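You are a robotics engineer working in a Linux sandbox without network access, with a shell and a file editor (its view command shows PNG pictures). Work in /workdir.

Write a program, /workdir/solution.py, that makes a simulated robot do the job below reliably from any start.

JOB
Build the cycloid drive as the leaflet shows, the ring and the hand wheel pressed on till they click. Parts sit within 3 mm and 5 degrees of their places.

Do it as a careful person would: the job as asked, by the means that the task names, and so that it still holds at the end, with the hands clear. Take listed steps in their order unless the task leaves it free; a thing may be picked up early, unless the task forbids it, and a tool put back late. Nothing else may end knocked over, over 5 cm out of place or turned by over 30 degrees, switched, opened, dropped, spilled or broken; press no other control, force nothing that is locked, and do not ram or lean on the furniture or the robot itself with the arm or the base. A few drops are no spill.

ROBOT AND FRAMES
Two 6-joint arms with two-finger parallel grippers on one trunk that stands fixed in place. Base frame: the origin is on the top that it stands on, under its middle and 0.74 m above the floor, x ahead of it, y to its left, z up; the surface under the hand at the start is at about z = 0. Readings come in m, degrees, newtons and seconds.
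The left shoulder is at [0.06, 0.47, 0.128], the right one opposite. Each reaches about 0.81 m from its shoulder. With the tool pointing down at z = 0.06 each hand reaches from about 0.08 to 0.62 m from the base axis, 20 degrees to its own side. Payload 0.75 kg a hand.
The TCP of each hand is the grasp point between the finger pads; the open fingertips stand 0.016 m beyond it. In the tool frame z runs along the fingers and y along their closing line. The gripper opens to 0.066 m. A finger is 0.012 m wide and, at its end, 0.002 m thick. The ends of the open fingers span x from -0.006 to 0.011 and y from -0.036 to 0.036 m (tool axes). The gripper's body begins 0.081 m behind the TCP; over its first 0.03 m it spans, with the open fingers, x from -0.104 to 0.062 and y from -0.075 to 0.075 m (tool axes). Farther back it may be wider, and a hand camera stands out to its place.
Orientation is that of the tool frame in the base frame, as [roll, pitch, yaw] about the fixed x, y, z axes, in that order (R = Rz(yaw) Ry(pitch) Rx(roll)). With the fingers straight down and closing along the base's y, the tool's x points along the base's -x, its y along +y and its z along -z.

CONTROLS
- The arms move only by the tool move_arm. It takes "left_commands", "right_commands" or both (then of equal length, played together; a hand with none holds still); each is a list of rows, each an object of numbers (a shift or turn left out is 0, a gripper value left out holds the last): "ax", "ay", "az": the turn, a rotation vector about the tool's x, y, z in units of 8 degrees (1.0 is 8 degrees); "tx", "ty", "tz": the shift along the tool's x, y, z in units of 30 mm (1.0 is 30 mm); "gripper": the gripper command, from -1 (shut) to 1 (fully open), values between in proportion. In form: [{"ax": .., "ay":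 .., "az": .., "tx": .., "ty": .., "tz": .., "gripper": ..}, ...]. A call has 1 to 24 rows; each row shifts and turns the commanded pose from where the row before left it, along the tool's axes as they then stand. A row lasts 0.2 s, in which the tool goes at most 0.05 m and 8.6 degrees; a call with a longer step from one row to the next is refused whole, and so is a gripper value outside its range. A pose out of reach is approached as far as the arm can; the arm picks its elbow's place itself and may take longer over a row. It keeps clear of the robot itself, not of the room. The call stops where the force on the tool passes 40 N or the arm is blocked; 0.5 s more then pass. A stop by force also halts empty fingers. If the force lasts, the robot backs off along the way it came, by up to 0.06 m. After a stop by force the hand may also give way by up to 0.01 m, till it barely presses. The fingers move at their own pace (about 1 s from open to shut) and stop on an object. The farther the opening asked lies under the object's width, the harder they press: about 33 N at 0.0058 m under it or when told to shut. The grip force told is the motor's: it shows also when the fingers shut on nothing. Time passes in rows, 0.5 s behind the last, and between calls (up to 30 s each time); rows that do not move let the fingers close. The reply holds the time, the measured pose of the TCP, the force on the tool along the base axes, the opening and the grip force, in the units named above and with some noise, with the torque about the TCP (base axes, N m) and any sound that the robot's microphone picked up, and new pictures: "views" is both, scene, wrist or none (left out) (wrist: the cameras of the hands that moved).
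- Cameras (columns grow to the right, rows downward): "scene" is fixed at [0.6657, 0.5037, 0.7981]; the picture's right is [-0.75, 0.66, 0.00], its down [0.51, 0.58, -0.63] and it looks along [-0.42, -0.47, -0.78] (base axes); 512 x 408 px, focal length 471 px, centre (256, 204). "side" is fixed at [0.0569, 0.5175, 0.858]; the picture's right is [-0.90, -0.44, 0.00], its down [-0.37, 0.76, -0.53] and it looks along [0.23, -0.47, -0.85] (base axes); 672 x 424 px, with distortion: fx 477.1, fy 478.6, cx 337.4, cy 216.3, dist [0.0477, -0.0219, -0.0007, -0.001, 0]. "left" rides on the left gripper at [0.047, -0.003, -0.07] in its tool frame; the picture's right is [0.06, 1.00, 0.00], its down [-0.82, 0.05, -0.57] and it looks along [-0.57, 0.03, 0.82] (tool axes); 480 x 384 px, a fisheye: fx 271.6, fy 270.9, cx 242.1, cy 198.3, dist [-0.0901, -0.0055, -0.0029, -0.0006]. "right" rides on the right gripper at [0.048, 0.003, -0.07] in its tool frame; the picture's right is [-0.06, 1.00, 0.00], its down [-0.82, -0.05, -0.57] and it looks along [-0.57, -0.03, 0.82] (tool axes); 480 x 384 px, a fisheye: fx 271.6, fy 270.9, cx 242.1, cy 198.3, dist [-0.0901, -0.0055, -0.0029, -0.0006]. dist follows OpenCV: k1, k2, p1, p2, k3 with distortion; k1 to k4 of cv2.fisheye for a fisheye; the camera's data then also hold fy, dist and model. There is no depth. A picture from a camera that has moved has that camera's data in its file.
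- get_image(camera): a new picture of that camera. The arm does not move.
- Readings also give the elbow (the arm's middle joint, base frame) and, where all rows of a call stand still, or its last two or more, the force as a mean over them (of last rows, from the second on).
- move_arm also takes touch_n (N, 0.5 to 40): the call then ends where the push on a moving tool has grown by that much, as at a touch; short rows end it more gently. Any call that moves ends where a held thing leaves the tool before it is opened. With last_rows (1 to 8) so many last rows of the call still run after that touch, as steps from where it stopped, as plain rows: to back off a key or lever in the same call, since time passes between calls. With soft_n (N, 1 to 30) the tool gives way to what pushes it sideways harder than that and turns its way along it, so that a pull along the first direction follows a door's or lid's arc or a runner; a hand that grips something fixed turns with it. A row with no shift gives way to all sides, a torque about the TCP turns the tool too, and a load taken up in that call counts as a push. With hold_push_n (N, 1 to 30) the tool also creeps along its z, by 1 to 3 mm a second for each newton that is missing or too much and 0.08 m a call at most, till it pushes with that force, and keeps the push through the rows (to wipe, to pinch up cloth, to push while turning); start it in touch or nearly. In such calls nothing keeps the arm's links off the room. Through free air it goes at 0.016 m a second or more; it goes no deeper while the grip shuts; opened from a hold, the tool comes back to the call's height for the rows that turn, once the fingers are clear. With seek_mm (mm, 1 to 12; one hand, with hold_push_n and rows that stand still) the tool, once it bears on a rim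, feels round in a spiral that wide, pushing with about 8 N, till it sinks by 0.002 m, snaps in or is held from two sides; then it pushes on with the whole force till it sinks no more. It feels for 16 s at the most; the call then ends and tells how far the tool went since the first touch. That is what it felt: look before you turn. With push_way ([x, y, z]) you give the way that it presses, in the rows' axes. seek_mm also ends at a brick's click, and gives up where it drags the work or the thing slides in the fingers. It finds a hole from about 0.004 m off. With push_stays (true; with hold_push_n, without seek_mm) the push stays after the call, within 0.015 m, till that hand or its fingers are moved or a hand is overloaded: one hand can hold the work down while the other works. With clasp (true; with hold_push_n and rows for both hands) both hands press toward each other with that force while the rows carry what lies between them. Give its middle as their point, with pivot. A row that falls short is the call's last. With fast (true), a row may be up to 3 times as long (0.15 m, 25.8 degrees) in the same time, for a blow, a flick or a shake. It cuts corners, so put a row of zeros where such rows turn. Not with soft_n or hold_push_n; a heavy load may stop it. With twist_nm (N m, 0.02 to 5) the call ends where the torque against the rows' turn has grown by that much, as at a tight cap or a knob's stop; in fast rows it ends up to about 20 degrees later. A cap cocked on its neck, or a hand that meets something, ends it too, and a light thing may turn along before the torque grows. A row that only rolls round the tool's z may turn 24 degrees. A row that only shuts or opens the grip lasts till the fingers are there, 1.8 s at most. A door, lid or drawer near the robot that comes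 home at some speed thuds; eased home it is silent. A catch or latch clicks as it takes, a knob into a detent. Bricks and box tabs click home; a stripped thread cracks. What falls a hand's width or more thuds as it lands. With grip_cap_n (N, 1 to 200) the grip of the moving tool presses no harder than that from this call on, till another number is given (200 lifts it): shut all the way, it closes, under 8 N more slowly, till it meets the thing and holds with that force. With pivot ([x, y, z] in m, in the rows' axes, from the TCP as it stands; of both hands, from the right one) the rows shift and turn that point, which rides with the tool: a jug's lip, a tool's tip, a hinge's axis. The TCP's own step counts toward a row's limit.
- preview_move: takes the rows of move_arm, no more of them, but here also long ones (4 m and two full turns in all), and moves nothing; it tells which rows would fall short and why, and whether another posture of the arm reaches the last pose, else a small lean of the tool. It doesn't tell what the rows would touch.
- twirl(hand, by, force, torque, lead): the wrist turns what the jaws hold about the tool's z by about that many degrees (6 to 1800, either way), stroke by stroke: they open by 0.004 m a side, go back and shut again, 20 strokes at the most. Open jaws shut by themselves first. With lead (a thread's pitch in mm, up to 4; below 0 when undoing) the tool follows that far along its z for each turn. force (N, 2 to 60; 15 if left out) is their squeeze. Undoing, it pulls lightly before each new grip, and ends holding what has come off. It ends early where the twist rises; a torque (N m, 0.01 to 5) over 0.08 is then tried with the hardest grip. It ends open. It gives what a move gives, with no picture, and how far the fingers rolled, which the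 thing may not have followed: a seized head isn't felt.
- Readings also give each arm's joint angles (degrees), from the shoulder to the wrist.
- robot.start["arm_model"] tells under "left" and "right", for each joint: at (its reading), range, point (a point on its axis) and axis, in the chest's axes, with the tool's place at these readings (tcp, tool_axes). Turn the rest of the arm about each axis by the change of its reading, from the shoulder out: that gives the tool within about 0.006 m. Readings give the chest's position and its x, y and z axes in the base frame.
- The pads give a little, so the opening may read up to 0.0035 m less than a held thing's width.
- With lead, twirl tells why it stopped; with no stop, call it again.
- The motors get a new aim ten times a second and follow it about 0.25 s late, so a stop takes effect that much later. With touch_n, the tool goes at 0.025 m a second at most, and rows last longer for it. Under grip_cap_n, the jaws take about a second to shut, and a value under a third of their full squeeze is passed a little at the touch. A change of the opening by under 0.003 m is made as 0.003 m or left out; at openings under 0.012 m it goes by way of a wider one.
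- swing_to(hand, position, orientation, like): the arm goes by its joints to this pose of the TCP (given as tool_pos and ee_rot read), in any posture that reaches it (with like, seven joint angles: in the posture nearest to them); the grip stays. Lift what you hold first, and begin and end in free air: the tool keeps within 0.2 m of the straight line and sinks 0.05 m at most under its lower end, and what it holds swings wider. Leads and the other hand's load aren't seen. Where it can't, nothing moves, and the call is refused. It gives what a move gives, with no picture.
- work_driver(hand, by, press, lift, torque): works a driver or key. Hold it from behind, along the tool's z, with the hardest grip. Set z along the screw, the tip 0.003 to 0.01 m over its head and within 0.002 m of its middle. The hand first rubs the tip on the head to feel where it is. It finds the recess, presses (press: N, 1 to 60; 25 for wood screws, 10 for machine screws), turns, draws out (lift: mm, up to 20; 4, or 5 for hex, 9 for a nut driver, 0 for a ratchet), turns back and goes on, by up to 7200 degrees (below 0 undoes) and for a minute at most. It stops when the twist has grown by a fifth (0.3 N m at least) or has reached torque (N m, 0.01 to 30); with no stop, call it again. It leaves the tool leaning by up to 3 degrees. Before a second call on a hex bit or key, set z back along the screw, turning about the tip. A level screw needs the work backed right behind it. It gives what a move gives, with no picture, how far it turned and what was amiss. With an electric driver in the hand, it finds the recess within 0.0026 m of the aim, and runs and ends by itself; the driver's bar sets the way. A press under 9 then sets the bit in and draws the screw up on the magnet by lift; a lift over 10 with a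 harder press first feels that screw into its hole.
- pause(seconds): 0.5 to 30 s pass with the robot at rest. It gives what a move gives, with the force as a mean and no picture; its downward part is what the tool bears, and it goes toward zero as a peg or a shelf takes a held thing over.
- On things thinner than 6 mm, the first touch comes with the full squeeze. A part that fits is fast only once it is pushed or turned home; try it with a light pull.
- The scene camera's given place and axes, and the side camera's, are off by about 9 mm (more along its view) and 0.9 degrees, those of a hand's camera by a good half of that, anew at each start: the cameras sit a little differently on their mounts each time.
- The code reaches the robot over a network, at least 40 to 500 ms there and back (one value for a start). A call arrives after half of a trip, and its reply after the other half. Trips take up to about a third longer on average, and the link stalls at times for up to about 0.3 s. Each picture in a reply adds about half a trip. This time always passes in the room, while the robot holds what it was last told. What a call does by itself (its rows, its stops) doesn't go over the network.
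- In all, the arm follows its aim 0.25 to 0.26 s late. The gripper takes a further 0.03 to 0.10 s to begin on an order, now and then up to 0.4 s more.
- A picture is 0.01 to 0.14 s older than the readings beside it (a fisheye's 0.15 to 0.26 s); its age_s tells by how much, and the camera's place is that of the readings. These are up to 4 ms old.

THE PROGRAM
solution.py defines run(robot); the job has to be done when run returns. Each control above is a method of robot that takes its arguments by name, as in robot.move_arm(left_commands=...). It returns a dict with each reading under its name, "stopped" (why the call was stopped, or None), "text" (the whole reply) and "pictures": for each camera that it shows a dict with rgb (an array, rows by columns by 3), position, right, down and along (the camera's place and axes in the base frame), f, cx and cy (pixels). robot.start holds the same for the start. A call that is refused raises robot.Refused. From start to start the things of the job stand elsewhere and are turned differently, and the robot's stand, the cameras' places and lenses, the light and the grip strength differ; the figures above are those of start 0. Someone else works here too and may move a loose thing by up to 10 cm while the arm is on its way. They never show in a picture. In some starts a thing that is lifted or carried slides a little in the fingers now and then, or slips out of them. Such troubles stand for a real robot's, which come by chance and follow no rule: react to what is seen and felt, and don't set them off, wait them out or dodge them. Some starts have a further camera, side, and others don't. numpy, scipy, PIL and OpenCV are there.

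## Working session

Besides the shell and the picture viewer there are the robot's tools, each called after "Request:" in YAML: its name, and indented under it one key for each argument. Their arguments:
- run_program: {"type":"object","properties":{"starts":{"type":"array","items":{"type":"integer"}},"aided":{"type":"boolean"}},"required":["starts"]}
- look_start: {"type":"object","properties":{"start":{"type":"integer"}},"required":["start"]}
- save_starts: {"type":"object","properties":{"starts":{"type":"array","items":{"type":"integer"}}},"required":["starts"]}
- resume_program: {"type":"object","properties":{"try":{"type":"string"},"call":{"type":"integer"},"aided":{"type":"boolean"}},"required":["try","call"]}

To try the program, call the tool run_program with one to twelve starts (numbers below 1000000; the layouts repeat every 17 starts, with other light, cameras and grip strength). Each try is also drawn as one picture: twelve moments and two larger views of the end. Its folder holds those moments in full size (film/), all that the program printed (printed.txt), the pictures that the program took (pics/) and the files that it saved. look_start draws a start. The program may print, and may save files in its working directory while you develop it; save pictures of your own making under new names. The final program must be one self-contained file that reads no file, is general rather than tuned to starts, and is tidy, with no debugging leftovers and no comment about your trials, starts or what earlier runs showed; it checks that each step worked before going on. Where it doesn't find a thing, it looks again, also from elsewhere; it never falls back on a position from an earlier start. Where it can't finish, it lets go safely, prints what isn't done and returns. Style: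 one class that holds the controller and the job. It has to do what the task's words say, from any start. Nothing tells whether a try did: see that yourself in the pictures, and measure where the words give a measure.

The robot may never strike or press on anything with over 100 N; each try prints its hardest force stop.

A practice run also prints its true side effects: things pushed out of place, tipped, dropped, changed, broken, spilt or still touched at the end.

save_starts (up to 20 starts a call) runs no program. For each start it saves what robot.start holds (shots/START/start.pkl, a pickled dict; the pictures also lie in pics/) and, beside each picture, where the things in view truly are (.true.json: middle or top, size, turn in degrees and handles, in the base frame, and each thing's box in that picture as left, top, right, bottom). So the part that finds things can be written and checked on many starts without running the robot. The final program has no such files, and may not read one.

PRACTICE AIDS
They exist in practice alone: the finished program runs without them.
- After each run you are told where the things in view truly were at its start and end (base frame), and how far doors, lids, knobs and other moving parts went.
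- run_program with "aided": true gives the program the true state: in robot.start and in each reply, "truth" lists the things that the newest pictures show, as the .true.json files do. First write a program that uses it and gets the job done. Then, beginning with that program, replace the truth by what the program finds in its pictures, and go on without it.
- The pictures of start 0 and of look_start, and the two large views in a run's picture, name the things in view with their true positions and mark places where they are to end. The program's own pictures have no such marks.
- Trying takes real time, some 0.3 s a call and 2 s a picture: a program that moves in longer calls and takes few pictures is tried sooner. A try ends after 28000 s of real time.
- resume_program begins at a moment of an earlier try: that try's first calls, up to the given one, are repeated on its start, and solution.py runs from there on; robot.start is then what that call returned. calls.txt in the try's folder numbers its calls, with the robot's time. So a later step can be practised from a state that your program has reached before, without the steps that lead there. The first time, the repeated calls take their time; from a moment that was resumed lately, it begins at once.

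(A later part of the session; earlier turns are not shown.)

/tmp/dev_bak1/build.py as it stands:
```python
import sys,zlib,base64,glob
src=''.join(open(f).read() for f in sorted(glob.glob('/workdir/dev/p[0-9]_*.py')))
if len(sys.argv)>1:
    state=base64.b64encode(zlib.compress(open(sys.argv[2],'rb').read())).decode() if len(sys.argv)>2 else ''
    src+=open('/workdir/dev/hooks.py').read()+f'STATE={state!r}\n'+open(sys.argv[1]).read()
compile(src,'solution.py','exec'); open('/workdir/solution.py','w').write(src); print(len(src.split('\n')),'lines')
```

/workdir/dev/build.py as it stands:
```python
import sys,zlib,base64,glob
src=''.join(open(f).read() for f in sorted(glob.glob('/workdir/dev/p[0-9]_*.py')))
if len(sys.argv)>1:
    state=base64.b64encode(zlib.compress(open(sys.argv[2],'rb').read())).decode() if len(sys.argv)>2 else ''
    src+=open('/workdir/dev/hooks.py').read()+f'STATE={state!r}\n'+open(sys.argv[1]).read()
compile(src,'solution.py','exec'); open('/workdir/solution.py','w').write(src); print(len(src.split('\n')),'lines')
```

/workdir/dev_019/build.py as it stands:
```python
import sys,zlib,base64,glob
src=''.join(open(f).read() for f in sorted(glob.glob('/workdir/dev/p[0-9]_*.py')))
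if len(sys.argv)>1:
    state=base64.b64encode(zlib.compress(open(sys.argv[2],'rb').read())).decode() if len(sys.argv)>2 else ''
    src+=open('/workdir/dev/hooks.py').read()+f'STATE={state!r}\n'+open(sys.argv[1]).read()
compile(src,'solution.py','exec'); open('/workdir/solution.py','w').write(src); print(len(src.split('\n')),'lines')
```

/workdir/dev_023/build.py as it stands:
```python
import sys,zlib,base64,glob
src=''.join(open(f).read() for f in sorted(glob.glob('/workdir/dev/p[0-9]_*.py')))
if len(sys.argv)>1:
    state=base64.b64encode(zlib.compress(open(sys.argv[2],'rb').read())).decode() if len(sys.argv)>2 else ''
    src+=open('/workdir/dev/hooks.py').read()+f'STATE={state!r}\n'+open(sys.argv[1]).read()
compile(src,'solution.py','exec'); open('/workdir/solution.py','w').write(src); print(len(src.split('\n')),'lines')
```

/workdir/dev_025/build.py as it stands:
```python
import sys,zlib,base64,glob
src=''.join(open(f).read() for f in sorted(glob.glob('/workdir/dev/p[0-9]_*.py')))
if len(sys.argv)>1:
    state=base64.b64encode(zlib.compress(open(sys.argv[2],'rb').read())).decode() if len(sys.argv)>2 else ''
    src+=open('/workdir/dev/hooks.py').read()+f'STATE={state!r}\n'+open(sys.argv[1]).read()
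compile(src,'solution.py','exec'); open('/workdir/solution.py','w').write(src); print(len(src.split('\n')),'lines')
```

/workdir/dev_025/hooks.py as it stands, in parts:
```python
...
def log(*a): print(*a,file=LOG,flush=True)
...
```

```bash
cd /workdir; python3 dev/build.py; python3 - <<'EOF'
import glob
for run in sorted(glob.glob('runs/032_start*')):
    print(run); line=''; r0=0
    for l in open(run+'/log.txt'):
        if 'BEFOREGRIP' in l: print(line); line='before '+l.split('BEFOREGRIP')[1].strip(); r0=None
        if ' WIG ' in l:
            w=eval(l.split(' WIG ')[1])
            if w['tag'].endswith('s'): line+='' if 'after' in line else ' after %s'%(w['ys'],)
            else:
                r0=w['roll'] if r0 is None else r0
                line+=' | %.1f %s'%((w['roll']-r0+180)%360-180,w['ys'])
        if 'TROUBLE' in l or 'Error' in l or 'STOPPED' in l: print('   ',l[:150].strip())
    print(line)
EOF
```

```text
1912 lines
runs/032_start147
    STOPPED 431 stopped in row 7 (right hand): the held thing left the tool; the commanded pose is now the measured one
    [431 782s] TROUBLE the right arm was stopped: stopped in row 7 (right hand): the held thing left the tool; the commanded pose is now the measured one
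 after (2, 1, 1)
before (2, 1, 1) | 0.0 (2, 1, 1) | 30.4 (33, 2, -2) | -30.0 (-28, -2, 1) | 0.0 (2, 5, 2) after (2, 5, 2)
before (2, 5, 2) | 0.0 (2, 5, 2) | -30.0 (-28, -2, 1) | -60.2 (-58, 2, 6) | 60.3 (62, -4, -6) | -0.2 (2, -8, -5) after (2, -8, -5)
before (2, -8, -5) | 0.0 (2, -7, -5) | -24.9 (-23, -5, -2) | 0.0 (2, 2, -1) after (2, 2, -1)
before (2, 2, -1) | 0.0 (2, 2, -1) | 24.9 (27, 2, -1) | -0.1 (2, -4, -1) after (3, -4, -1)
before (3, -4, -1) | 0.0 (3, -4, -1) | -15.1 (-12, -5, -2) | 0.1 (3, 2, -2) after (3, 2, -2)
before (3, 2, -2) | 0.0 (3, 2, -2) | 14.9 (18, 3, -1) | -0.1 (3, -4, -1) after (3, -4, -1)
runs/032_start150
 after (-1, 3, 0)
before (-1, 3, 0) | 0.0 (-2, 3, 0) | 29.9 (28, 4, 0) | -30.1 (-32, -3, 1) | 0.2 (-1, 6, 2) after (-1, 6, 2)
before (-1, 6, 2) | 0.0 (-2, 6, 2) | -30.1 (-32, -2, 1) | -59.8 (-62, 3, 6) | 60.0 (58, -4, -6) | 0.2 (-1, -6, -3) after (-1, -6, -3)
before (-1, -6, -3) | 0.0 (-1, -5, -3) | -25.0 (-26, -3, 0) | 0.0 (-1, 3, 0) after (-2, 3, 0)
before (-2, 3, 0) | 0.0 (-3, 1, 0) | 25.1 (22, 6, 1) | 0.1 (-3, -2, 0) after (-3, -2, 0)
before (-3, -2, 0) | 0.0 (-3, -2, 0) | -14.8 (-18, -3, 0) | 0.1 (-3, 4, 0) after (-3, 3, 0)
before (-3, 3, 0) | 0.0 (-3, 3, 0) | 15.1 (12, 5, 1) | 0.0 (-3, 0, 1) after (-3, 0, 1)
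runs/032_start155
    [445 818s] TROUBLE the disc is not at its seat in ['finish', 'finish']
    [473 883s] TROUBLE the disc is not held as it should be in ['find_missing', 'recover', 'pick', 'pick']
 after (2, -4, -4)
before (2, -4, -4) | 0.0 (3, -4, -4) | 29.8 (32, 0, -3) | -30.0 (-27, -3, -1) | 0.0 (3, 3, 0) after (3, 3, 0)
before (3, 3, 0) | 0.0 (3, 3, 0) | -29.9 (-27, -3, 0) | -59.9 (-57, 1, 4) | 59.8 (62, -3, -6) | 0.0 (3, -9, -6) after (3, -9, -6)
before (3, -9, -6) | 0.0 (3, -9, -6) | -25.0 (-22, -4, -1) | 0.1 (3, 2, -1) after (3, 2, -1)
before (3, 2, -1) | 0.0 (3, 2, -1) | 25.0 (28, 3, 0) | -0.2 (3, -3, 0) after (3, -3, 0)
before (3, -3, 0) | 0.0 (3, -3, 0) | -15.0 (-12, -4, -1) | -0.1 (3, 2, -1) after (3, 2, -1)
before (3, 2, -1) | 0.0 (3, 2, -1) | 14.9 (18, 4, 0) | -0.1 (3, -3, 0) after (3, -3, 0)
runs/032_start207
 after (0, 0, 0)
before (0, 0, 0) | 0.0 (-1, 0, 0) | 30.2 (29, 3, 0) | -30.0 (-31, -4, -1) | -0.0 (-1, 3, 0) after (-1, 3, 0)
before (-1, 3, 0) | 0.0 (-1, 3, 0) | -30.0 (-31, -3, 0) | -60.1 (-61, 1, 5) | 60.1 (59, -3, -5) | -0.0 (-1, -6, -4) after (-1, -6, -4)
before (-1, -6, -4) | 0.0 (-1, -6, -4) | -25.0 (-26, -4, -1) | -0.0 (-1, 3, 0) after (-1, 3, 0)
before (-1, 3, 0) | 0.0 (-1, 3, 0) | 25.0 (24, 4, 0) | 0.0 (-1, -2, 0) after (-1, -2, 0)
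before (-1, -2, 0) | 0.0 (-1, -2, 0) | -14.9 (-16, -4, -1) | -0.0 (-1, 4, 0) after (-1, 4, 0)
before (-1, 4, 0) | 0.0 (-1, 4, 0) | 15.0 (14, 5, 0) | 0.1 (-1, -3, 0) after (0, -3, 0)
```

```bash
cd /workdir; ls; ls dev; wc -l dev/p*.py solution.py; cat dev/e12.py
```

```text
dev
dev_019
dev_023
dev_025
log.txt
pics
runs
shots
solution.py
start0
base0.py
basebias.py
basefits.pkl
basefits2.pkl
basefits3.pkl
build.py
cam_data.pkl
cam_data.py
camdata.py
camest.py
camest2.py
camsets.pkl
camtab.py
colours.py
drift.py
drops.py
e1.py
e10.py
e11.py
e12.py
e2.py
e3.py
e4.py
e5.py
e6.py
e7.py
e8.py
e9.py
ed.py
errmodel.py
exam_test.py
fitbase.py
fitbase2.py
fitbase3.py
fitfinger.py
fitshape.py
full.py
g.png
g1.png
g2.png
grid.py
hooks.py
insp.py
kin0.py
lg.sh
lib.py
m0.png
m1.png
mont.py
mv.py
p1_tools.py
p2_parts.py
p3_class.py
p4_job.py
pecks.py
plan_test.py
plot.py
probe.py
puts.py
sf.py
showlog.py
slips.py
steps.py
strip.py
survey.py
survey.txt
t1.py
t10.py
t11.py
t12.py
t13.py
t14.py
t15.py
t16.py
t17.py
t18.py
t2.py
t3.py
t4.py
t5.py
t6.py
t7.pkl
t7.py
t8.py
t9.py
vis0.py
   436 dev/p1_tools.py
   333 dev/p2_parts.py
   524 dev/p3_class.py
   618 dev/p4_job.py
    26 dev/pecks.py
    33 dev/plan_test.py
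    13 dev/plot.py
     3 dev/probe.py
    10 dev/puts.py
  1911 solution.py
  3907 total
def yaws(d):
    t={NAMES.get(x['name']):x['yaw'] for x in d.robot.truth}
    g=lambda n,p:None if n not in t or 'base' not in t else int(round((t[n]-t['base']+p/2)%p-p/2))
    return g('cam',360),g('flange',120),g('disc',60)
def peek(d,arm): d.peek(arm); return yaws(d)
def standard(d,tag):
    for yaw in np.arange(4)*TURN/4:
        options=[(arm,d.base.T@grasp((10*np.cos(yaw),10*np.sin(yaw),56,yaw),lean),lean) for arm in d.arms for lean in LEANS[LEANS<OVERHEAD]]
        costs=[d.strain(arm,T,FULL_GAP,[d.base])+9*arm.parked+5*abs(lean) for arm,T,lean in options]
        if min(costs)<np.inf:
            arm,T,_=options[np.argmin(costs)]; d.travel(arm,T,FULL_GAP); shot(d,arm,tag,0)
def shot(d,arm,tag,a):
    v=d.look(arm); ok=d.see_base(v,anew=True)
    d.say('WIG',repr(dict(tag=tag,a=a,view=v.id,fit=len(FITS)-1,ok=bool(ok),ys=yaws(d),roll=round(float(wrap(yaw_of(inv(d.base.T)@d.tool(arm)))/DEG),2),F=d.robot.last[arm.name+'_force'])))
def wiggle(d,angles,tag):
    hs=[h for h in holds((0,0,41),24) if all(abs(joints_for(a.name,d.base.T@grasp(h,0))[5])<95*DEG for a in d.arms if not a.parked)]
    arm=d.reach_over_base(CAM,hs,open_gap(CAM)); d.say('BEFOREGRIP',peek(d,arm)); d.grip(arm,0); shot(d,arm,tag,0)
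    start=inv(d.base.T)@d.tool(arm); axis=flat(*carry(start,TIP)[:2]); now=0
    for a in angles:
        goals=[d.aim(arm,d.base.T@axis@flat(yaw=b*DEG)@inv(axis)@start) for b in np.linspace(now,a,int(abs(a-now)/15)+2)[1:]]
        d.drive(arm,goals,free=False); now=a; shot(d,arm,tag,a)
    d.drive(arm,[arm.q],free=False); d.grip(arm,open_gap(CAM)); d.rise(arm,0.04); d.grip(arm,FULL_GAP); standard(d,tag+'s')
def experiment(d):
    for kind in PARTS[:6]:
        patience=16+2*len(d.seats(kind)); d.clicked=False
        while not d.done(kind):
            if patience<0: return
            try: d.step(kind); patience-=1
            except Trouble: d.upset=True; patience-=4
    standard(d,'s')
    for i,angles in enumerate([(30,-30,0),(-30,-60,60,0),(-25,0),(25,0),(-15,0),(15,0)]):
        wiggle(d,angles,'w%d'%i)
        if abs(yaws(d)[0] or 0)>25: return
```

```bash
cd /workdir; cat dev/p4_job.py | head -520
```

```text
    # ------------------------------------------------------------ planning

    def seats(self, kind):
        """The free places for this kind of part, in the base's frame."""
        x, z = np.array(kind.seat) * MM
        places = [flat(px * MM, py * MM, 0, z) for px, py in PINS] if kind is ROLLER else [flat(x, 0, 0, z)]
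        return [seat for seat in places
                if all(part.kind is not kind or apart(part.seat, seat) > 0.01 for part in self.built)]

    def effort(self, arm, kind, T, spared):
        """What it costs to take or leave a part with the tool at T, coming from above."""
        cost = self.strain(arm, T, open_gap(kind), spared)
        return cost if cost == np.inf else cost + self.strain(arm, raised(T, 0.048), open_gap(kind), spared)

    def transfer(self, things, targets, spared=(), leans=LEANS):
        """The cheapest way for one arm to take one of the things, all of a kind, to one of the poses."""
        kind, best = things[0].kind, Record(cost=np.inf)
        yaws = np.array(kind.holds)[:, 3]
        turns = yaws[:, None] - yaws
        misfit = np.where(abs(wrap(turns, kind.period)) < 1e-3, 0, np.inf) if kind.period else 0 * turns
        for lean, arm in product(leans, self.arms):
            extra = (lean / (10 * DEG)) ** 2 + unsuited(kind, lean) + 0.5 * arm.parked
            extra += 1.5 * self.flops.count((arm.name, lean))
            if extra >= best.cost:
                continue
            grasps = [grasp(hold, lean) for hold in kind.holds]
            takes = np.array([[self.effort(arm, kind, thing.T @ G, [thing]) for G in grasps] for thing in things])
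            if takes.min() == np.inf:
                continue
            puts = np.array([[self.effort(arm, kind, T @ G, [*things, *spared]) for G in grasps] for T in targets])
            total = extra + takes.min(0)[:, None] + puts.min(0) + misfit
            take, put = np.unravel_index(total.argmin(), total.shape)
            if total[take, put] < best.cost:
                best = Record(cost=total[take, put], arm=arm, lean=lean, grasp=grasps[take], gap=open_gap(kind),
                              thing=things[takes[:, take].argmin()], target=targets[puts[:, put].argmin()])
        return best

    def free_spots(self, kind, spared=()):
        """Bare places on the table between the arms, the roomiest and best reached first."""
        xy = lattice(np.arange(0.1, 0.45, 0.02), np.arange(-0.24, 0.241, 0.02))
        points = np.c_[xy, np.zeros(len(xy))]
        rooms = [np.linalg.norm(xy - thing.T[:2, 3], axis=1) - thing.kind.radius * MM
                 for thing in self.loose + self.rests if not any(thing is other for other in spared)]
        rooms += [np.linalg.norm((abs(carry(inv(self.base.T), points)[:, :2]) - 0.062).clip(0), axis=1),
                  behind_leaflet(carry(inv(self.leaflet), points)).max(1) - 0.05, np.hypot(*xy.T) - 0.1]
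        room = np.min(rooms, 0) - kind.radius * MM
        far = np.max([np.linalg.norm(xy - SHOULDER[hand][:2], axis=1) for hand in HANDS], 0)
        order = np.argsort(far.clip(0.53) - room.clip(0, 0.03) + 0.1 * abs(xy[:, 0] - 0.24))
        return [xy[i] for i in order if room[i] > 0.008]

    def ferry(self, things, targets):
        """A first leg to a place on the table from where the part can be taken on to one of the poses."""
        kind, best = things[0].kind, Record(cost=np.inf)
        for count, spot in enumerate(self.free_spots(kind, things)[:30]):
            for yaw in np.arange(3) / 3 * kind.period if kind.period else [0]:
                stop = Record(kind=kind, T=flat(*spot, yaw))
                second = self.transfer([stop], targets, [self.base, *things])
                if second.cost < best.cost:
                    first = self.transfer(things, [stop.T], leans=np.r_[LEANS, STEEP_LEANS])
                    first.cost += second.cost
                    best = min(best, first, key=lambda plan: plan.cost)
            if best.cost < 3 + count:
                break
        return best

    def best_target(self, arm, targets, spared=()):
        """Of the poses, and those that look the same, the one to which the held part is best brought."""
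        kind = arm.held.kind
        turns = np.arange(0, TURN - 1e-6, kind.period or TURN / 36)
        options = [T @ flat(yaw=turn) for T in targets for turn in turns]
        tools = [T @ inv(arm.held.in_hand) for T in options]
        costs = [self.effort(arm, kind, T, spared) + 0.2 * abs(joints_for(arm.name, T)[5] - arm.q[5]) for T in tools]
        return options[np.argmin(costs)] if min(costs) < np.inf else None

    # ------------------------------------------------------------ taking a part

    def pick(self, plan):
        """Takes a part as planned. Tells whether it did; if the part has moved, a new plan is needed."""
        arm, thing, kind = plan.arm, plan.thing, plan.thing.kind
        planned = thing.T
        above = top_of(kind, planned) - carry(planned @ plan.grasp, TIP)[2]
        self.travel(arm, raised(planned @ plan.grasp, max(above + 0.03, 0.045)), FULL_GAP)
        if thing.place == 'table' and not self.still_there(arm, thing, plan.grasp):
            return False
        self.grip(arm, plan.gap)
        if not self.thread(arm, lambda: raised(thing.T @ plan.grasp, above), TIP, kind.leeway * MM,
                           lambda: self.measure(self.look(arm), thing), PECKS[:8]):
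            self.rise(arm, 0.04)
            return False
        self.settle(arm, thing.T @ plan.grasp, level=1.1 * MM, height=0.8 * MM, tries=4)
        self.measure(self.look(arm), thing)
        self.grip(arm, 0)
        thing.in_hand = inv(self.tool(arm)) @ thing.T
        thing.in_hand[1, 3] -= carry(thing.in_hand @ plan.grasp, TIP)[1]
        arm.held = thing
        self.forget(thing)
        if thing.foot:
            self.rests.append(Record(kind=kind, T=thing.T))
        self.check_grip(arm)
        self.check_hold(self.look(arm))
        self.rise(arm, 0.045)
        return True

    def still_there(self, arm, thing, hold):
        """Whether a loose part is still fit to be taken by this hold. If it is gone, looks round for it."""
        kind, before = thing.kind, thing.T
        if any(thing is other for other in self.restock(self.look(arm), kind, before)):
            return (abs(wrap(yaw_of(thing.T) - yaw_of(before))) < 25 * DEG
                    and self.effort(arm, kind, thing.T @ hold, [thing]) < np.inf)
        self.forget(thing)
        known = len(self.loose)
        for view in self.look_round(before[:3, 3], 0.26):
            self.restock(view, kind, before)
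            if len(self.loose) > known:
                break
        return False

    def forget(self, thing):
        self.loose = [other for other in self.loose if other is not thing]

    def rise(self, arm, height):
        T = self.tool(arm)
        self.drive(arm, [self.aim(arm, raised(T, share * height)) for share in (0.3, 1)], speed=0.012, free=False)

    def gripped(self, arm):
        return abs(arm.gap - (arm.held.kind.width - 1) * MM) < 3.5 * MM

    def check_grip(self, arm):
        if not self.gripped(arm):
            raise Trouble(f'the {arm.held.kind.name} is not held as it should be')

    def check_hold(self, view):
        """Measures how the part sits between the fingers, where it may have slid. Tells whether it is seen."""
        thing, to_camera = view.arm.held, inv(view.mount)
        outline = outline_in(view, whole(thing.kind))
        doubt = spread(0.8, 0.8, 1.5, 2 if thing.kind.period else 0.1)
        fits = [fit_pose(view, outline, to_camera @ thing.in_hand, doubt, (7, 5, 3, 2, 2))]
        if not fits[0] or fits[0].share < 0.75:
            slid = []
            for swing in np.arange(-24, 25, 4) * DEG:
                T = to_camera @ pose(TIP, (0, swing, 0)) @ pose(-TIP) @ thing.in_hand
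                shifts = lattice(np.arange(-6, 7) * MM, [0], np.arange(-4, 9) * MM) @ (view.mount @ T)[:3, :3]
                edges = outline(T)
                if len(edges) >= 14:
                    scores = edge_scores(view, edges, T, shifts, 1.5)
                    slid.append((scores.max(), T @ pose(shifts[scores.argmax()])))
            for _, T in sorted(slid, key=lambda entry: -entry[0])[:3]:
                fits.append(fit_pose(view, outline, T, doubt, (5, 3, 2, 2)))
        fit = max(filter(None, fits), key=lambda fit: fit.share + 0.12 * (fit is fits[0]), default=None)
        return self.accept_hold(view, fit)

    def accept_hold(self, view, fit):
        if fit is None or fit.share < 0.55:
            return False
        view.arm.held.in_hand = view.mount @ fit.T
        return True

    # ------------------------------------------------------------ putting a part down

    def holding(self, arm, T):
        """The tool's pose that has the held part at T."""
        return T @ inv(arm.held.in_hand)

    def lower(self, arm, T, point, push, speed=0.003):
        """Lowers a point of the tool in steps to its place at pose T, or till it bears on something.
        Tells how high over that place it stays."""
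        def height():
            return (carry(self.tool(arm), point) - carry(T, point))[2]

        aim = height()
        while True:
            aim = max(aim - 0.009, -push)
            self.drive(arm, [self.nearest(arm, raised(T, aim), point)[0]], speed, free=False)
            if aim == -push or height() > aim + 0.009:
                return height()

    def thread(self, arm, mouth, point, leeway, watch, pecks):
        """Brings a point of the tool down past a tight place, at which mouth() gives the tool's pose.
        Before each try, watch() measures things anew. Tells whether it went in.

        An arm that bears on a rim slides away from its shoulder, so it comes down on the near side."""
        pushes = PUSHES[:1] if arm.held and arm.held.kind in ON_SHAFT else PUSHES
        for count, (x, y) in enumerate(pecks):
            near = about_z(arm.q[0])[:, 0] * -1.5 * MM
            self.settle(arm, pose(near + (x, y, 0.004)) @ mouth(), point, 2.5 * leeway, 2 * MM)
            if not watch():
                return False
            self.settle(arm, pose(near + (x, y, 0.003)) @ mouth(), point, leeway, 1.5 * MM)
            for push, sunk, share in pushes:
                height = self.lower(arm, pose(share * near + (x, y, 0)) @ mouth(), point, push, 0.0011)
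                if height < -(sunk if arm.held else 0.0027):
                    return True
            self.rise(arm, 0.005 - min(height, 0))
            if count % 4 == 3:
                self.anchor(arm)
        return False

    def let_go(self, arm):
        thing = arm.held
        thing.T = self.tool(arm) @ thing.in_hand
        self.drive(arm, [arm.q], free=False)
        arm.held = None
        for _ in range(3):
            self.grip(arm, open_gap(thing.kind))
            self.rise(arm, 0.05)
            self.grip(arm, FULL_GAP)
            if arm.gap > FULL_GAP - 4 * MM:
                break
            self.rise(arm, -0.046)      # the part hangs on the spread fingers
        return thing

    def set_down(self, arm, wish=None):
        """Stands the held part on a bare place of the table, if it can at the pose wished for. A part that
        was taken lying is turned as upright as the table lets the hand, and tips onto its foot from there."""
        thing, kind = arm.held, arm.held.kind
        self.check_grip(arm)
        self.check_hold(self.look(arm))
        swing = pose(TIP, (0, np.sign(thing.in_hand[0, 2]) * 2 * DEG, 0)) @ pose(-TIP)
        while carry(inv(thing.in_hand), HAND_BULK)[:, 2].min() < 0.016 and thing.in_hand[2, 2] > -0.95:
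            thing.in_hand = swing @ thing.in_hand
        T = self.place_for(arm, wish)
        if T is None:       # it can't be stood up, so it is put down as it lies
            thing.in_hand = inv(grasp(kind.holds[0], 0))
            T = self.place_for(arm, None)
        if T is None:
            raise Trouble(f'there is no place to put the {kind.name} down')
        self.travel(arm, self.holding(arm, raised(T, 0.04)))
        self.check_grip(arm)
        self.settle(arm, self.holding(arm, raised(T, 0.01)), level=2 * MM, height=2 * MM)
        self.lower(arm, self.holding(arm, T), thing.in_hand[:3, 3], 0.004)
        self.list_as_loose(self.let_go(arm), 0.)

    def place_for(self, arm, wish):
        yaw = yaw_of(self.tool(arm) @ arm.held.in_hand)
        places = ([] if wish is None else [wish]) + [flat(*spot, yaw) for spot in self.free_spots(arm.held.kind)[:80]]
        return next((T for T in (self.best_target(arm, [place]) for place in places) if T is not None), None)

    def list_as_loose(self, thing, foot):
        thing.place, thing.foot, thing.T = 'table', foot, flat(*thing.T[:2, 3], yaw_of(thing.T), foot)
        self.loose.append(thing)

    # ------------------------------------------------------------ putting a part in

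    def check_base(self, view, anew=True):
        if not self.see_base(view, anew):
            self.base_lost = True
            raise Trouble('the base is not where it was')

    def watch(self, arm, anew=False):
        """Measures the held part and the base in one picture."""
        view = self.look(arm)
        self.check_grip(arm)
        self.check_hold(view)
        self.check_base(view, anew)
        return True

    def insert(self, arm):
        """Takes the held part to a free seat and leaves it there."""
        kind = arm.held.kind
        for _ in range(4):
            base = self.base.T
            target = self.best_target(arm, [base @ seat for seat in self.seats(kind)], [self.base])
            if target is None:
                raise Trouble(f'the {kind.name} can\'t reach its seat as it is held')
            seat, tool = inv(base) @ target, self.holding(arm, target)
            self.travel(arm, raised(tool, self.summit() + 0.012 - seat[2, 3]))
            self.watch(arm, anew=True)
            change = inv(tool) @ self.holding(arm, self.base.T @ seat)
            if np.linalg.norm(change[:3, 3]) < 0.008 and np.linalg.norm(untwist(change)[3:]) < 6 * DEG:
                break
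        pecks = PECKS[:3] if kind is WHEEL else PECKS       # a wheel that misses swings round in the fingers
        for height, shift, leeway in kind.gates:
            gate = pose((shift * MM, 0, height * MM - seat[2, 3])) @ seat
            if not self.thread(arm, lambda: self.holding(arm, self.base.T @ gate), arm.held.in_hand[:3, 3],
                               leeway * MM, lambda: self.watch(arm), pecks):
                raise Trouble(f'the {kind.name} does not go on')
        if kind not in ON_SHAFT:        # those slide down by themselves
            self.lower(arm, self.holding(arm, self.base.T @ seat), arm.held.in_hand[:3, 3], 0.003)
        self.enter(self.let_go(arm), seat)

    def enter(self, part, seat):
        """Counts a part as built; it has yet to be checked."""
        part.place, part.seat, part.checked = 'base', seat, False
        self.built.append(part)

    def inspect(self, view, part):
        """A part's pose relative to its seat, or None if the view doesn't show it there."""
        seat = inv(view.T) @ self.base.T @ part.seat
        doubt = spread(0.8, 1, 0.7, 6 if part.kind.period else 0.1)
        fit = fit_pose(view, self.outline(view, part), seat, doubt, (6, 4, 3, 2, 2))
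        seen = fit and fit.share > (0.45 if part.kind is WHEEL else 0.58)
        return inv(seat) @ fit.T if seen and in_place(part.kind, inv(seat) @ fit.T) else None

    def check_seat(self, part):
        """How high a part lies over its seat and how it is turned, or None unless two views show it there."""
        arm = next((arm for arm in self.arms if not arm.parked), self.arms[0])
        found = []
        for views in ([self.look(arm)], self.look_round(self.base.T[:3, 3], 0.19)):
            for view in views:
                T = self.inspect(view, part) if self.see_base(view, anew=True) else None
                found += [] if T is None else [(T[2, 3], yaw_of(T))]
                if len(found) == 2:
                    height, turn = np.mean(found, 0)
                    return Record(height=height, turn=turn)
        return None

    def press(self, arm):
        """Pushes straight down, harder and harder, till something clicks."""
        for force in (6, 11, 16, 21, 26, 31):
            levers = joint_effects(arm.name, arm.q, carry(chain(arm.name, arm.q)[0], TIP))[2]
            self.drive(arm, [arm.q - force * levers / STIFFNESS], speed=0.004, free=False)
            self.send(arm, [{'tx': 0.}])
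            if self.clicked:
                break
        self.drive(arm, [arm.q], free=False)

    def reach_over_base(self, kind, holds, gap):
        """Brings the open fingers of the better placed arm to one of the holds, given in the base's frame.
        Fingers in line with the shoulder are preferred, as they turn nothing when the arm slides."""
        def cost(option):
            arm, lean, hold = option
            T = self.base.T @ grasp(hold, lean)
            askew = np.cos(yaw_of(T) - joints_for(arm.name, T)[0]) ** 2 * (kind is WHEEL)
            return (lean / (5 * DEG)) ** 2 + 3 * askew + arm.parked + self.effort(arm, kind, T, [self.base])

        best = min(product(self.arms, LEANS, holds), key=cost)
        if cost(best) == np.inf:
            raise Trouble(f'the {kind.name} on the base is out of reach')
        arm, G = best[0], grasp(best[2], best[1])
        self.travel(arm, raised(self.base.T @ G, 0.04), gap)
        self.check_base(self.look(arm))
        self.settle(arm, raised(self.base.T @ G, 0.014), level=MM, height=2.5 * MM)
        self.settle(arm, self.base.T @ G, level=0.8 * MM, height=0.9 * MM)
        return arm

    def press_ring(self):
        """The ring has to be pressed evenly, so the fingers spread in its bore and bear on both sides of it."""
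        arm = self.reach_over_base(RING, holds((0, 0, 29.5), 6, 30 * DEG), 0.057)
        self.grip(arm, FULL_GAP)
        self.press(arm)
        self.grip(arm, 0.056)
        self.rise(arm, 0.05)
        self.grip(arm, FULL_GAP)

    def press_wheel(self):
        arm = self.reach_over_base(WHEEL, holds((0, 0, 64), 24), 0.014)
        self.lower(arm, raised(self.tool(arm), -0.005), TIP, 0.002)
        self.press(arm)
        self.rise(arm, 0.05)
        self.grip(arm, FULL_GAP)

    def cam_turn(self, cam):
        """By how much the cam is turned from its place, as seen from four sides."""
        turns = []
        for yaw in np.arange(4) * TURN / 4:
            options = [(arm, self.base.T @ grasp((10 * np.cos(yaw), 10 * np.sin(yaw), 56, yaw), lean), lean)
                       for arm in self.arms for lean in LEANS[LEANS < OVERHEAD]]
            costs = [self.strain(arm, T, FULL_GAP, [self.base]) + 9 * arm.parked + 5 * abs(lean)
                     for arm, T, lean in options]
            if min(costs) < np.inf:
                arm, T, _ = options[np.argmin(costs)]
                self.travel(arm, T, FULL_GAP)
                view = self.look(arm)
                self.check_base(view, anew=not turns)
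                guess = inv(view.T) @ self.base.T @ cam.seat
                fit = fit_pose(view, outline_in(view, SUNK_CAM), guess, spread(1.5, 0.2, 0.05, 20), (7, 5, 3, 2, 2))
                if fit and fit.share > 0.55:
                    turns.append(yaw_of(inv(guess) @ fit.T))
        return np.mean(turns) if turns else 0.

    def turn_back(self, kind, holds, turn):
        """Grips a part on the base's axis by one of the holds and undoes a turn of it."""
        arm = self.reach_over_base(kind, holds, open_gap(kind))
        self.grip(arm, 0)
        axis = flat(*carry(self.tool(arm), TIP)[:2])
        goal, _ = self.nearest(arm, axis @ flat(yaw=-turn) @ inv(axis) @ self.tool(arm), TIP, 2 * MM)
        self.drive(arm, [goal], free=False)
        self.grip(arm, open_gap(kind))
        self.rise(arm, 0.04)
        self.grip(arm, FULL_GAP)

    def true_cam(self):
        """The bearing and the disc turn the light cam as they go on, so it is turned back by its shaft."""
        cam = next(part for part in self.built if part.kind is CAM)
        for allowed in np.array([0.9, 1.1, 1.3, 1.5, 2]) * DEG:
            turn = self.cam_turn(cam)
            if abs(turn) < allowed:
                return
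            self.turn_back(CAM, holds((0, 0, 40), 12), turn)

    def true_wheel(self, wheel, seen, wish):
        """The wheel takes the cam along if it turns as it is pressed on, so it is turned back as it was."""
        for _ in range(3):
            if seen is None or abs(seen.turn - wish) < 1.5 * DEG:
                return
            self.turn_back(WHEEL, holds((0, 0, 47), 8, seen.turn), seen.turn - wish)
            seen = self.check_seat(wheel)

    def finish(self, part):
        """Checks that the part sits at its seat, and does what else it needs there."""
        kind = part.kind
        before = seen = self.check_seat(part)
        if kind in (RING, WHEEL) and not self.clicked and (seen or kind is WHEEL):
            (self.press_ring if kind is RING else self.press_wheel)()
            seen = self.check_seat(part)
            if not self.clicked and seen and (kind is WHEEL or seen.height > 1.3 * MM):
                raise Trouble(f'the {kind.name} has not clicked')
        if not seen and not (kind is WHEEL and self.clicked):
            self.built.pop()
            raise Trouble(f'the {kind.name} is not at its seat')
        if kind is DISC:
            self.true_cam()
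        if kind is WHEEL:
            self.true_wheel(part, seen, np.clip(before.turn if before else 0, -2.5 * DEG, 2.5 * DEG))
        part.checked = True

    # ------------------------------------------------------------ parts that fell

    def find_missing(self, kind):
        """Gets back a part that fell or was overlooked."""
        for place in self.likely_places(kind):
            thing = self.examine(kind, place)
            if thing and self.recover(thing):
                return
        raise Trouble(f'a {kind.name} is still missing')

    def likely_places(self, kind):
        """Where to look for a missing part: on the base, then wherever a survey shows its colour."""
        yield self.base.T[:2, 3]
        views = [view for arm in self.arms for view in self.survey(arm)]
        rows = [row for view in views for row in spots([view], kind, TABLE, self.leaflet)]
        rows = [row for row in rows if np.linalg.norm(row[1:] - self.base.T[:2, 3]) > 0.06]
        yield from (row[1:] for row in distinct(rows, self.whereabouts(kind), 0.02)[:6])

    def recover(self, thing):
        """Lists a found part as built or as loose; if it lies badly, stands it on the table first."""
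        kind = thing.kind
        seat = next((seat for seat in self.seats(kind) if in_place(kind, inv(self.base.T @ seat) @ thing.T)), None)
        foot = kind.lies * MM * (thing.T[2, 3] > kind.lies * MM / 2)
        if seat is not None:
            self.enter(thing, seat)
        elif tilt_of(thing.T) < 4 * DEG and abs(thing.T[2, 3] - foot) < 3 * MM and not self.on_base(thing.T[:2, 3]):
            self.list_as_loose(thing, foot)
        else:
            plan = self.rescue(thing)
            if plan.cost == np.inf or not self.pick(plan):
                return False
            self.set_down(plan.arm)
        return True

    def whereabouts(self, kind):
        """Where the known parts of a kind are."""
        return ([thing.T[:2, 3] for thing in self.loose if thing.kind is kind]
                + [(self.base.T @ part.seat)[:2, 3] for part in self.built if part.kind is kind])

    def examine(self, kind, place):
        """Looks closely for a part near a place, however it lies. Gives it, or None."""
        views = list(self.look_round(np.r_[place, 0.01], 0.19))
        if np.linalg.norm(place - self.base.T[:2, 3]) < 0.12:
            for view in views:
                self.see_base(view, anew=view is views[0])
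        return self.identify(views, kind, place)

    def identify(self, views, kind, place):
        """The part near a place, other than the known ones, whose edges and colour suit all the views."""
        rows = [np.r_[row, max(lift + (kind.bands[0] - min(kind.height / 2, 6)) * MM, 5 * MM)]
                for lift in np.arange(-9, 46, 9) * MM
                for row in spots(views, kind, place + [[-0.075], [0.075]], self.leaflet, lift)]
        rows = [row for row in rows if np.linalg.norm(row[1:3] - place) < 0.075
                and not all(against_leaflet(view, row[1:], self.leaflet) for view in views)]
        best, most = None, 0.65
        for _, *middle in distinct(rows, self.whereabouts(kind), 0.011)[:4]:
            for T in self.likely_poses(views, kind, middle):
                thing = Record(kind=kind, place='fallen', T=T, foot=0.)
                self.follow(views, thing, spread(3, 3, 10, 10), 7)
                share = self.follow(views, thing, spread(1.5, 1.5, 4, 4), 3)
                if (share > most and distinct([np.r_[0, thing.T[:2, 3]]], self.whereabouts(kind), 0.008)
                        and np.mean([self.colour_share(view, thing) for view in views]) > 0.3):
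                    best, most = thing, share
        return best

    def colour_share(self, view, thing):
        """How much of a fallen part a view has in its colour, where no known thing accounts for that."""
        kind, eye = thing.kind, view.T[:3, 3]
        points = carry(thing.T, bulk(kind))
        colours, seen = colours_at(view, points[None])
        seen = seen[0] & (points[:, 2] > -2 * MM)
        alike = against_leaflet(view, points, self.leaflet)
        for other, T in self.assembly():
            own_points, own_eye = carry(inv(T), points), carry(inv(T), eye)
            seen &= ~hidden(other.shape, own_points, own_eye)
            backed = hidden(other.shape, own_points, 2 * own_points - own_eye)
            alike[backed] = other is kind or (kind is WHEEL and other is BASE)
        return (kind.colour(*colours)[0] * (seen & ~alike)).mean()

    def likely_poses(self, views, kind, middle):
        """The poses of a fallen part, with its middle near a point, that suit the views best."""
        shifts = lattice(*[np.linspace(-1, 1, 7) * max(kind.radius / 4, 7) * MM] * 2, np.linspace(-8, 8, 5) * MM)
        outlines = [self.outline(view, Record(kind=kind, place='fallen')) for view in views]
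        found = []
        for posture in postures(kind):
            T, scores = pose(middle) @ posture, np.zeros(len(shifts))
            for view, outline in zip(views, outlines):
                edges = outline(inv(view.T) @ T)
                if len(edges) >= 14:
                    edges = edges[::len(edges) // 80 + 1]
                    scores += edge_scores(view, edges, inv(view.T) @ T, shifts @ T[:3, :3], 1 + kind.radius / 25)
            found.append((scores.max(), pose(shifts[scores.argmax()]) @ T))
        return [T for _, T in sorted(found, key=lambda entry: -entry[0])[:10]]

    def rescue(self, thing):
        """The best way to take a fallen part: with the fingers level, clear of what lies round it, and
        leaning so that they can stand it up."""
        kind, best = thing.kind, Record(cost=np.inf)
        close = [other for other in self.loose if apart(other.T, thing.T) < (other.kind.radius + kind.radius + 30) * MM]
        round_it = self.assembly() + [(other.kind, other.T) for other in close]
        for hold, lean, play in product(kind.holds, np.arange(-90, 91, 5) * DEG, (kind.play, 6)):
            G = grasp(hold, lean) @ pose((0, 0, 3 * MM * abs(np.sin(lean))))
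            T, gap = thing.T @ G, (kind.width + play) * MM
```

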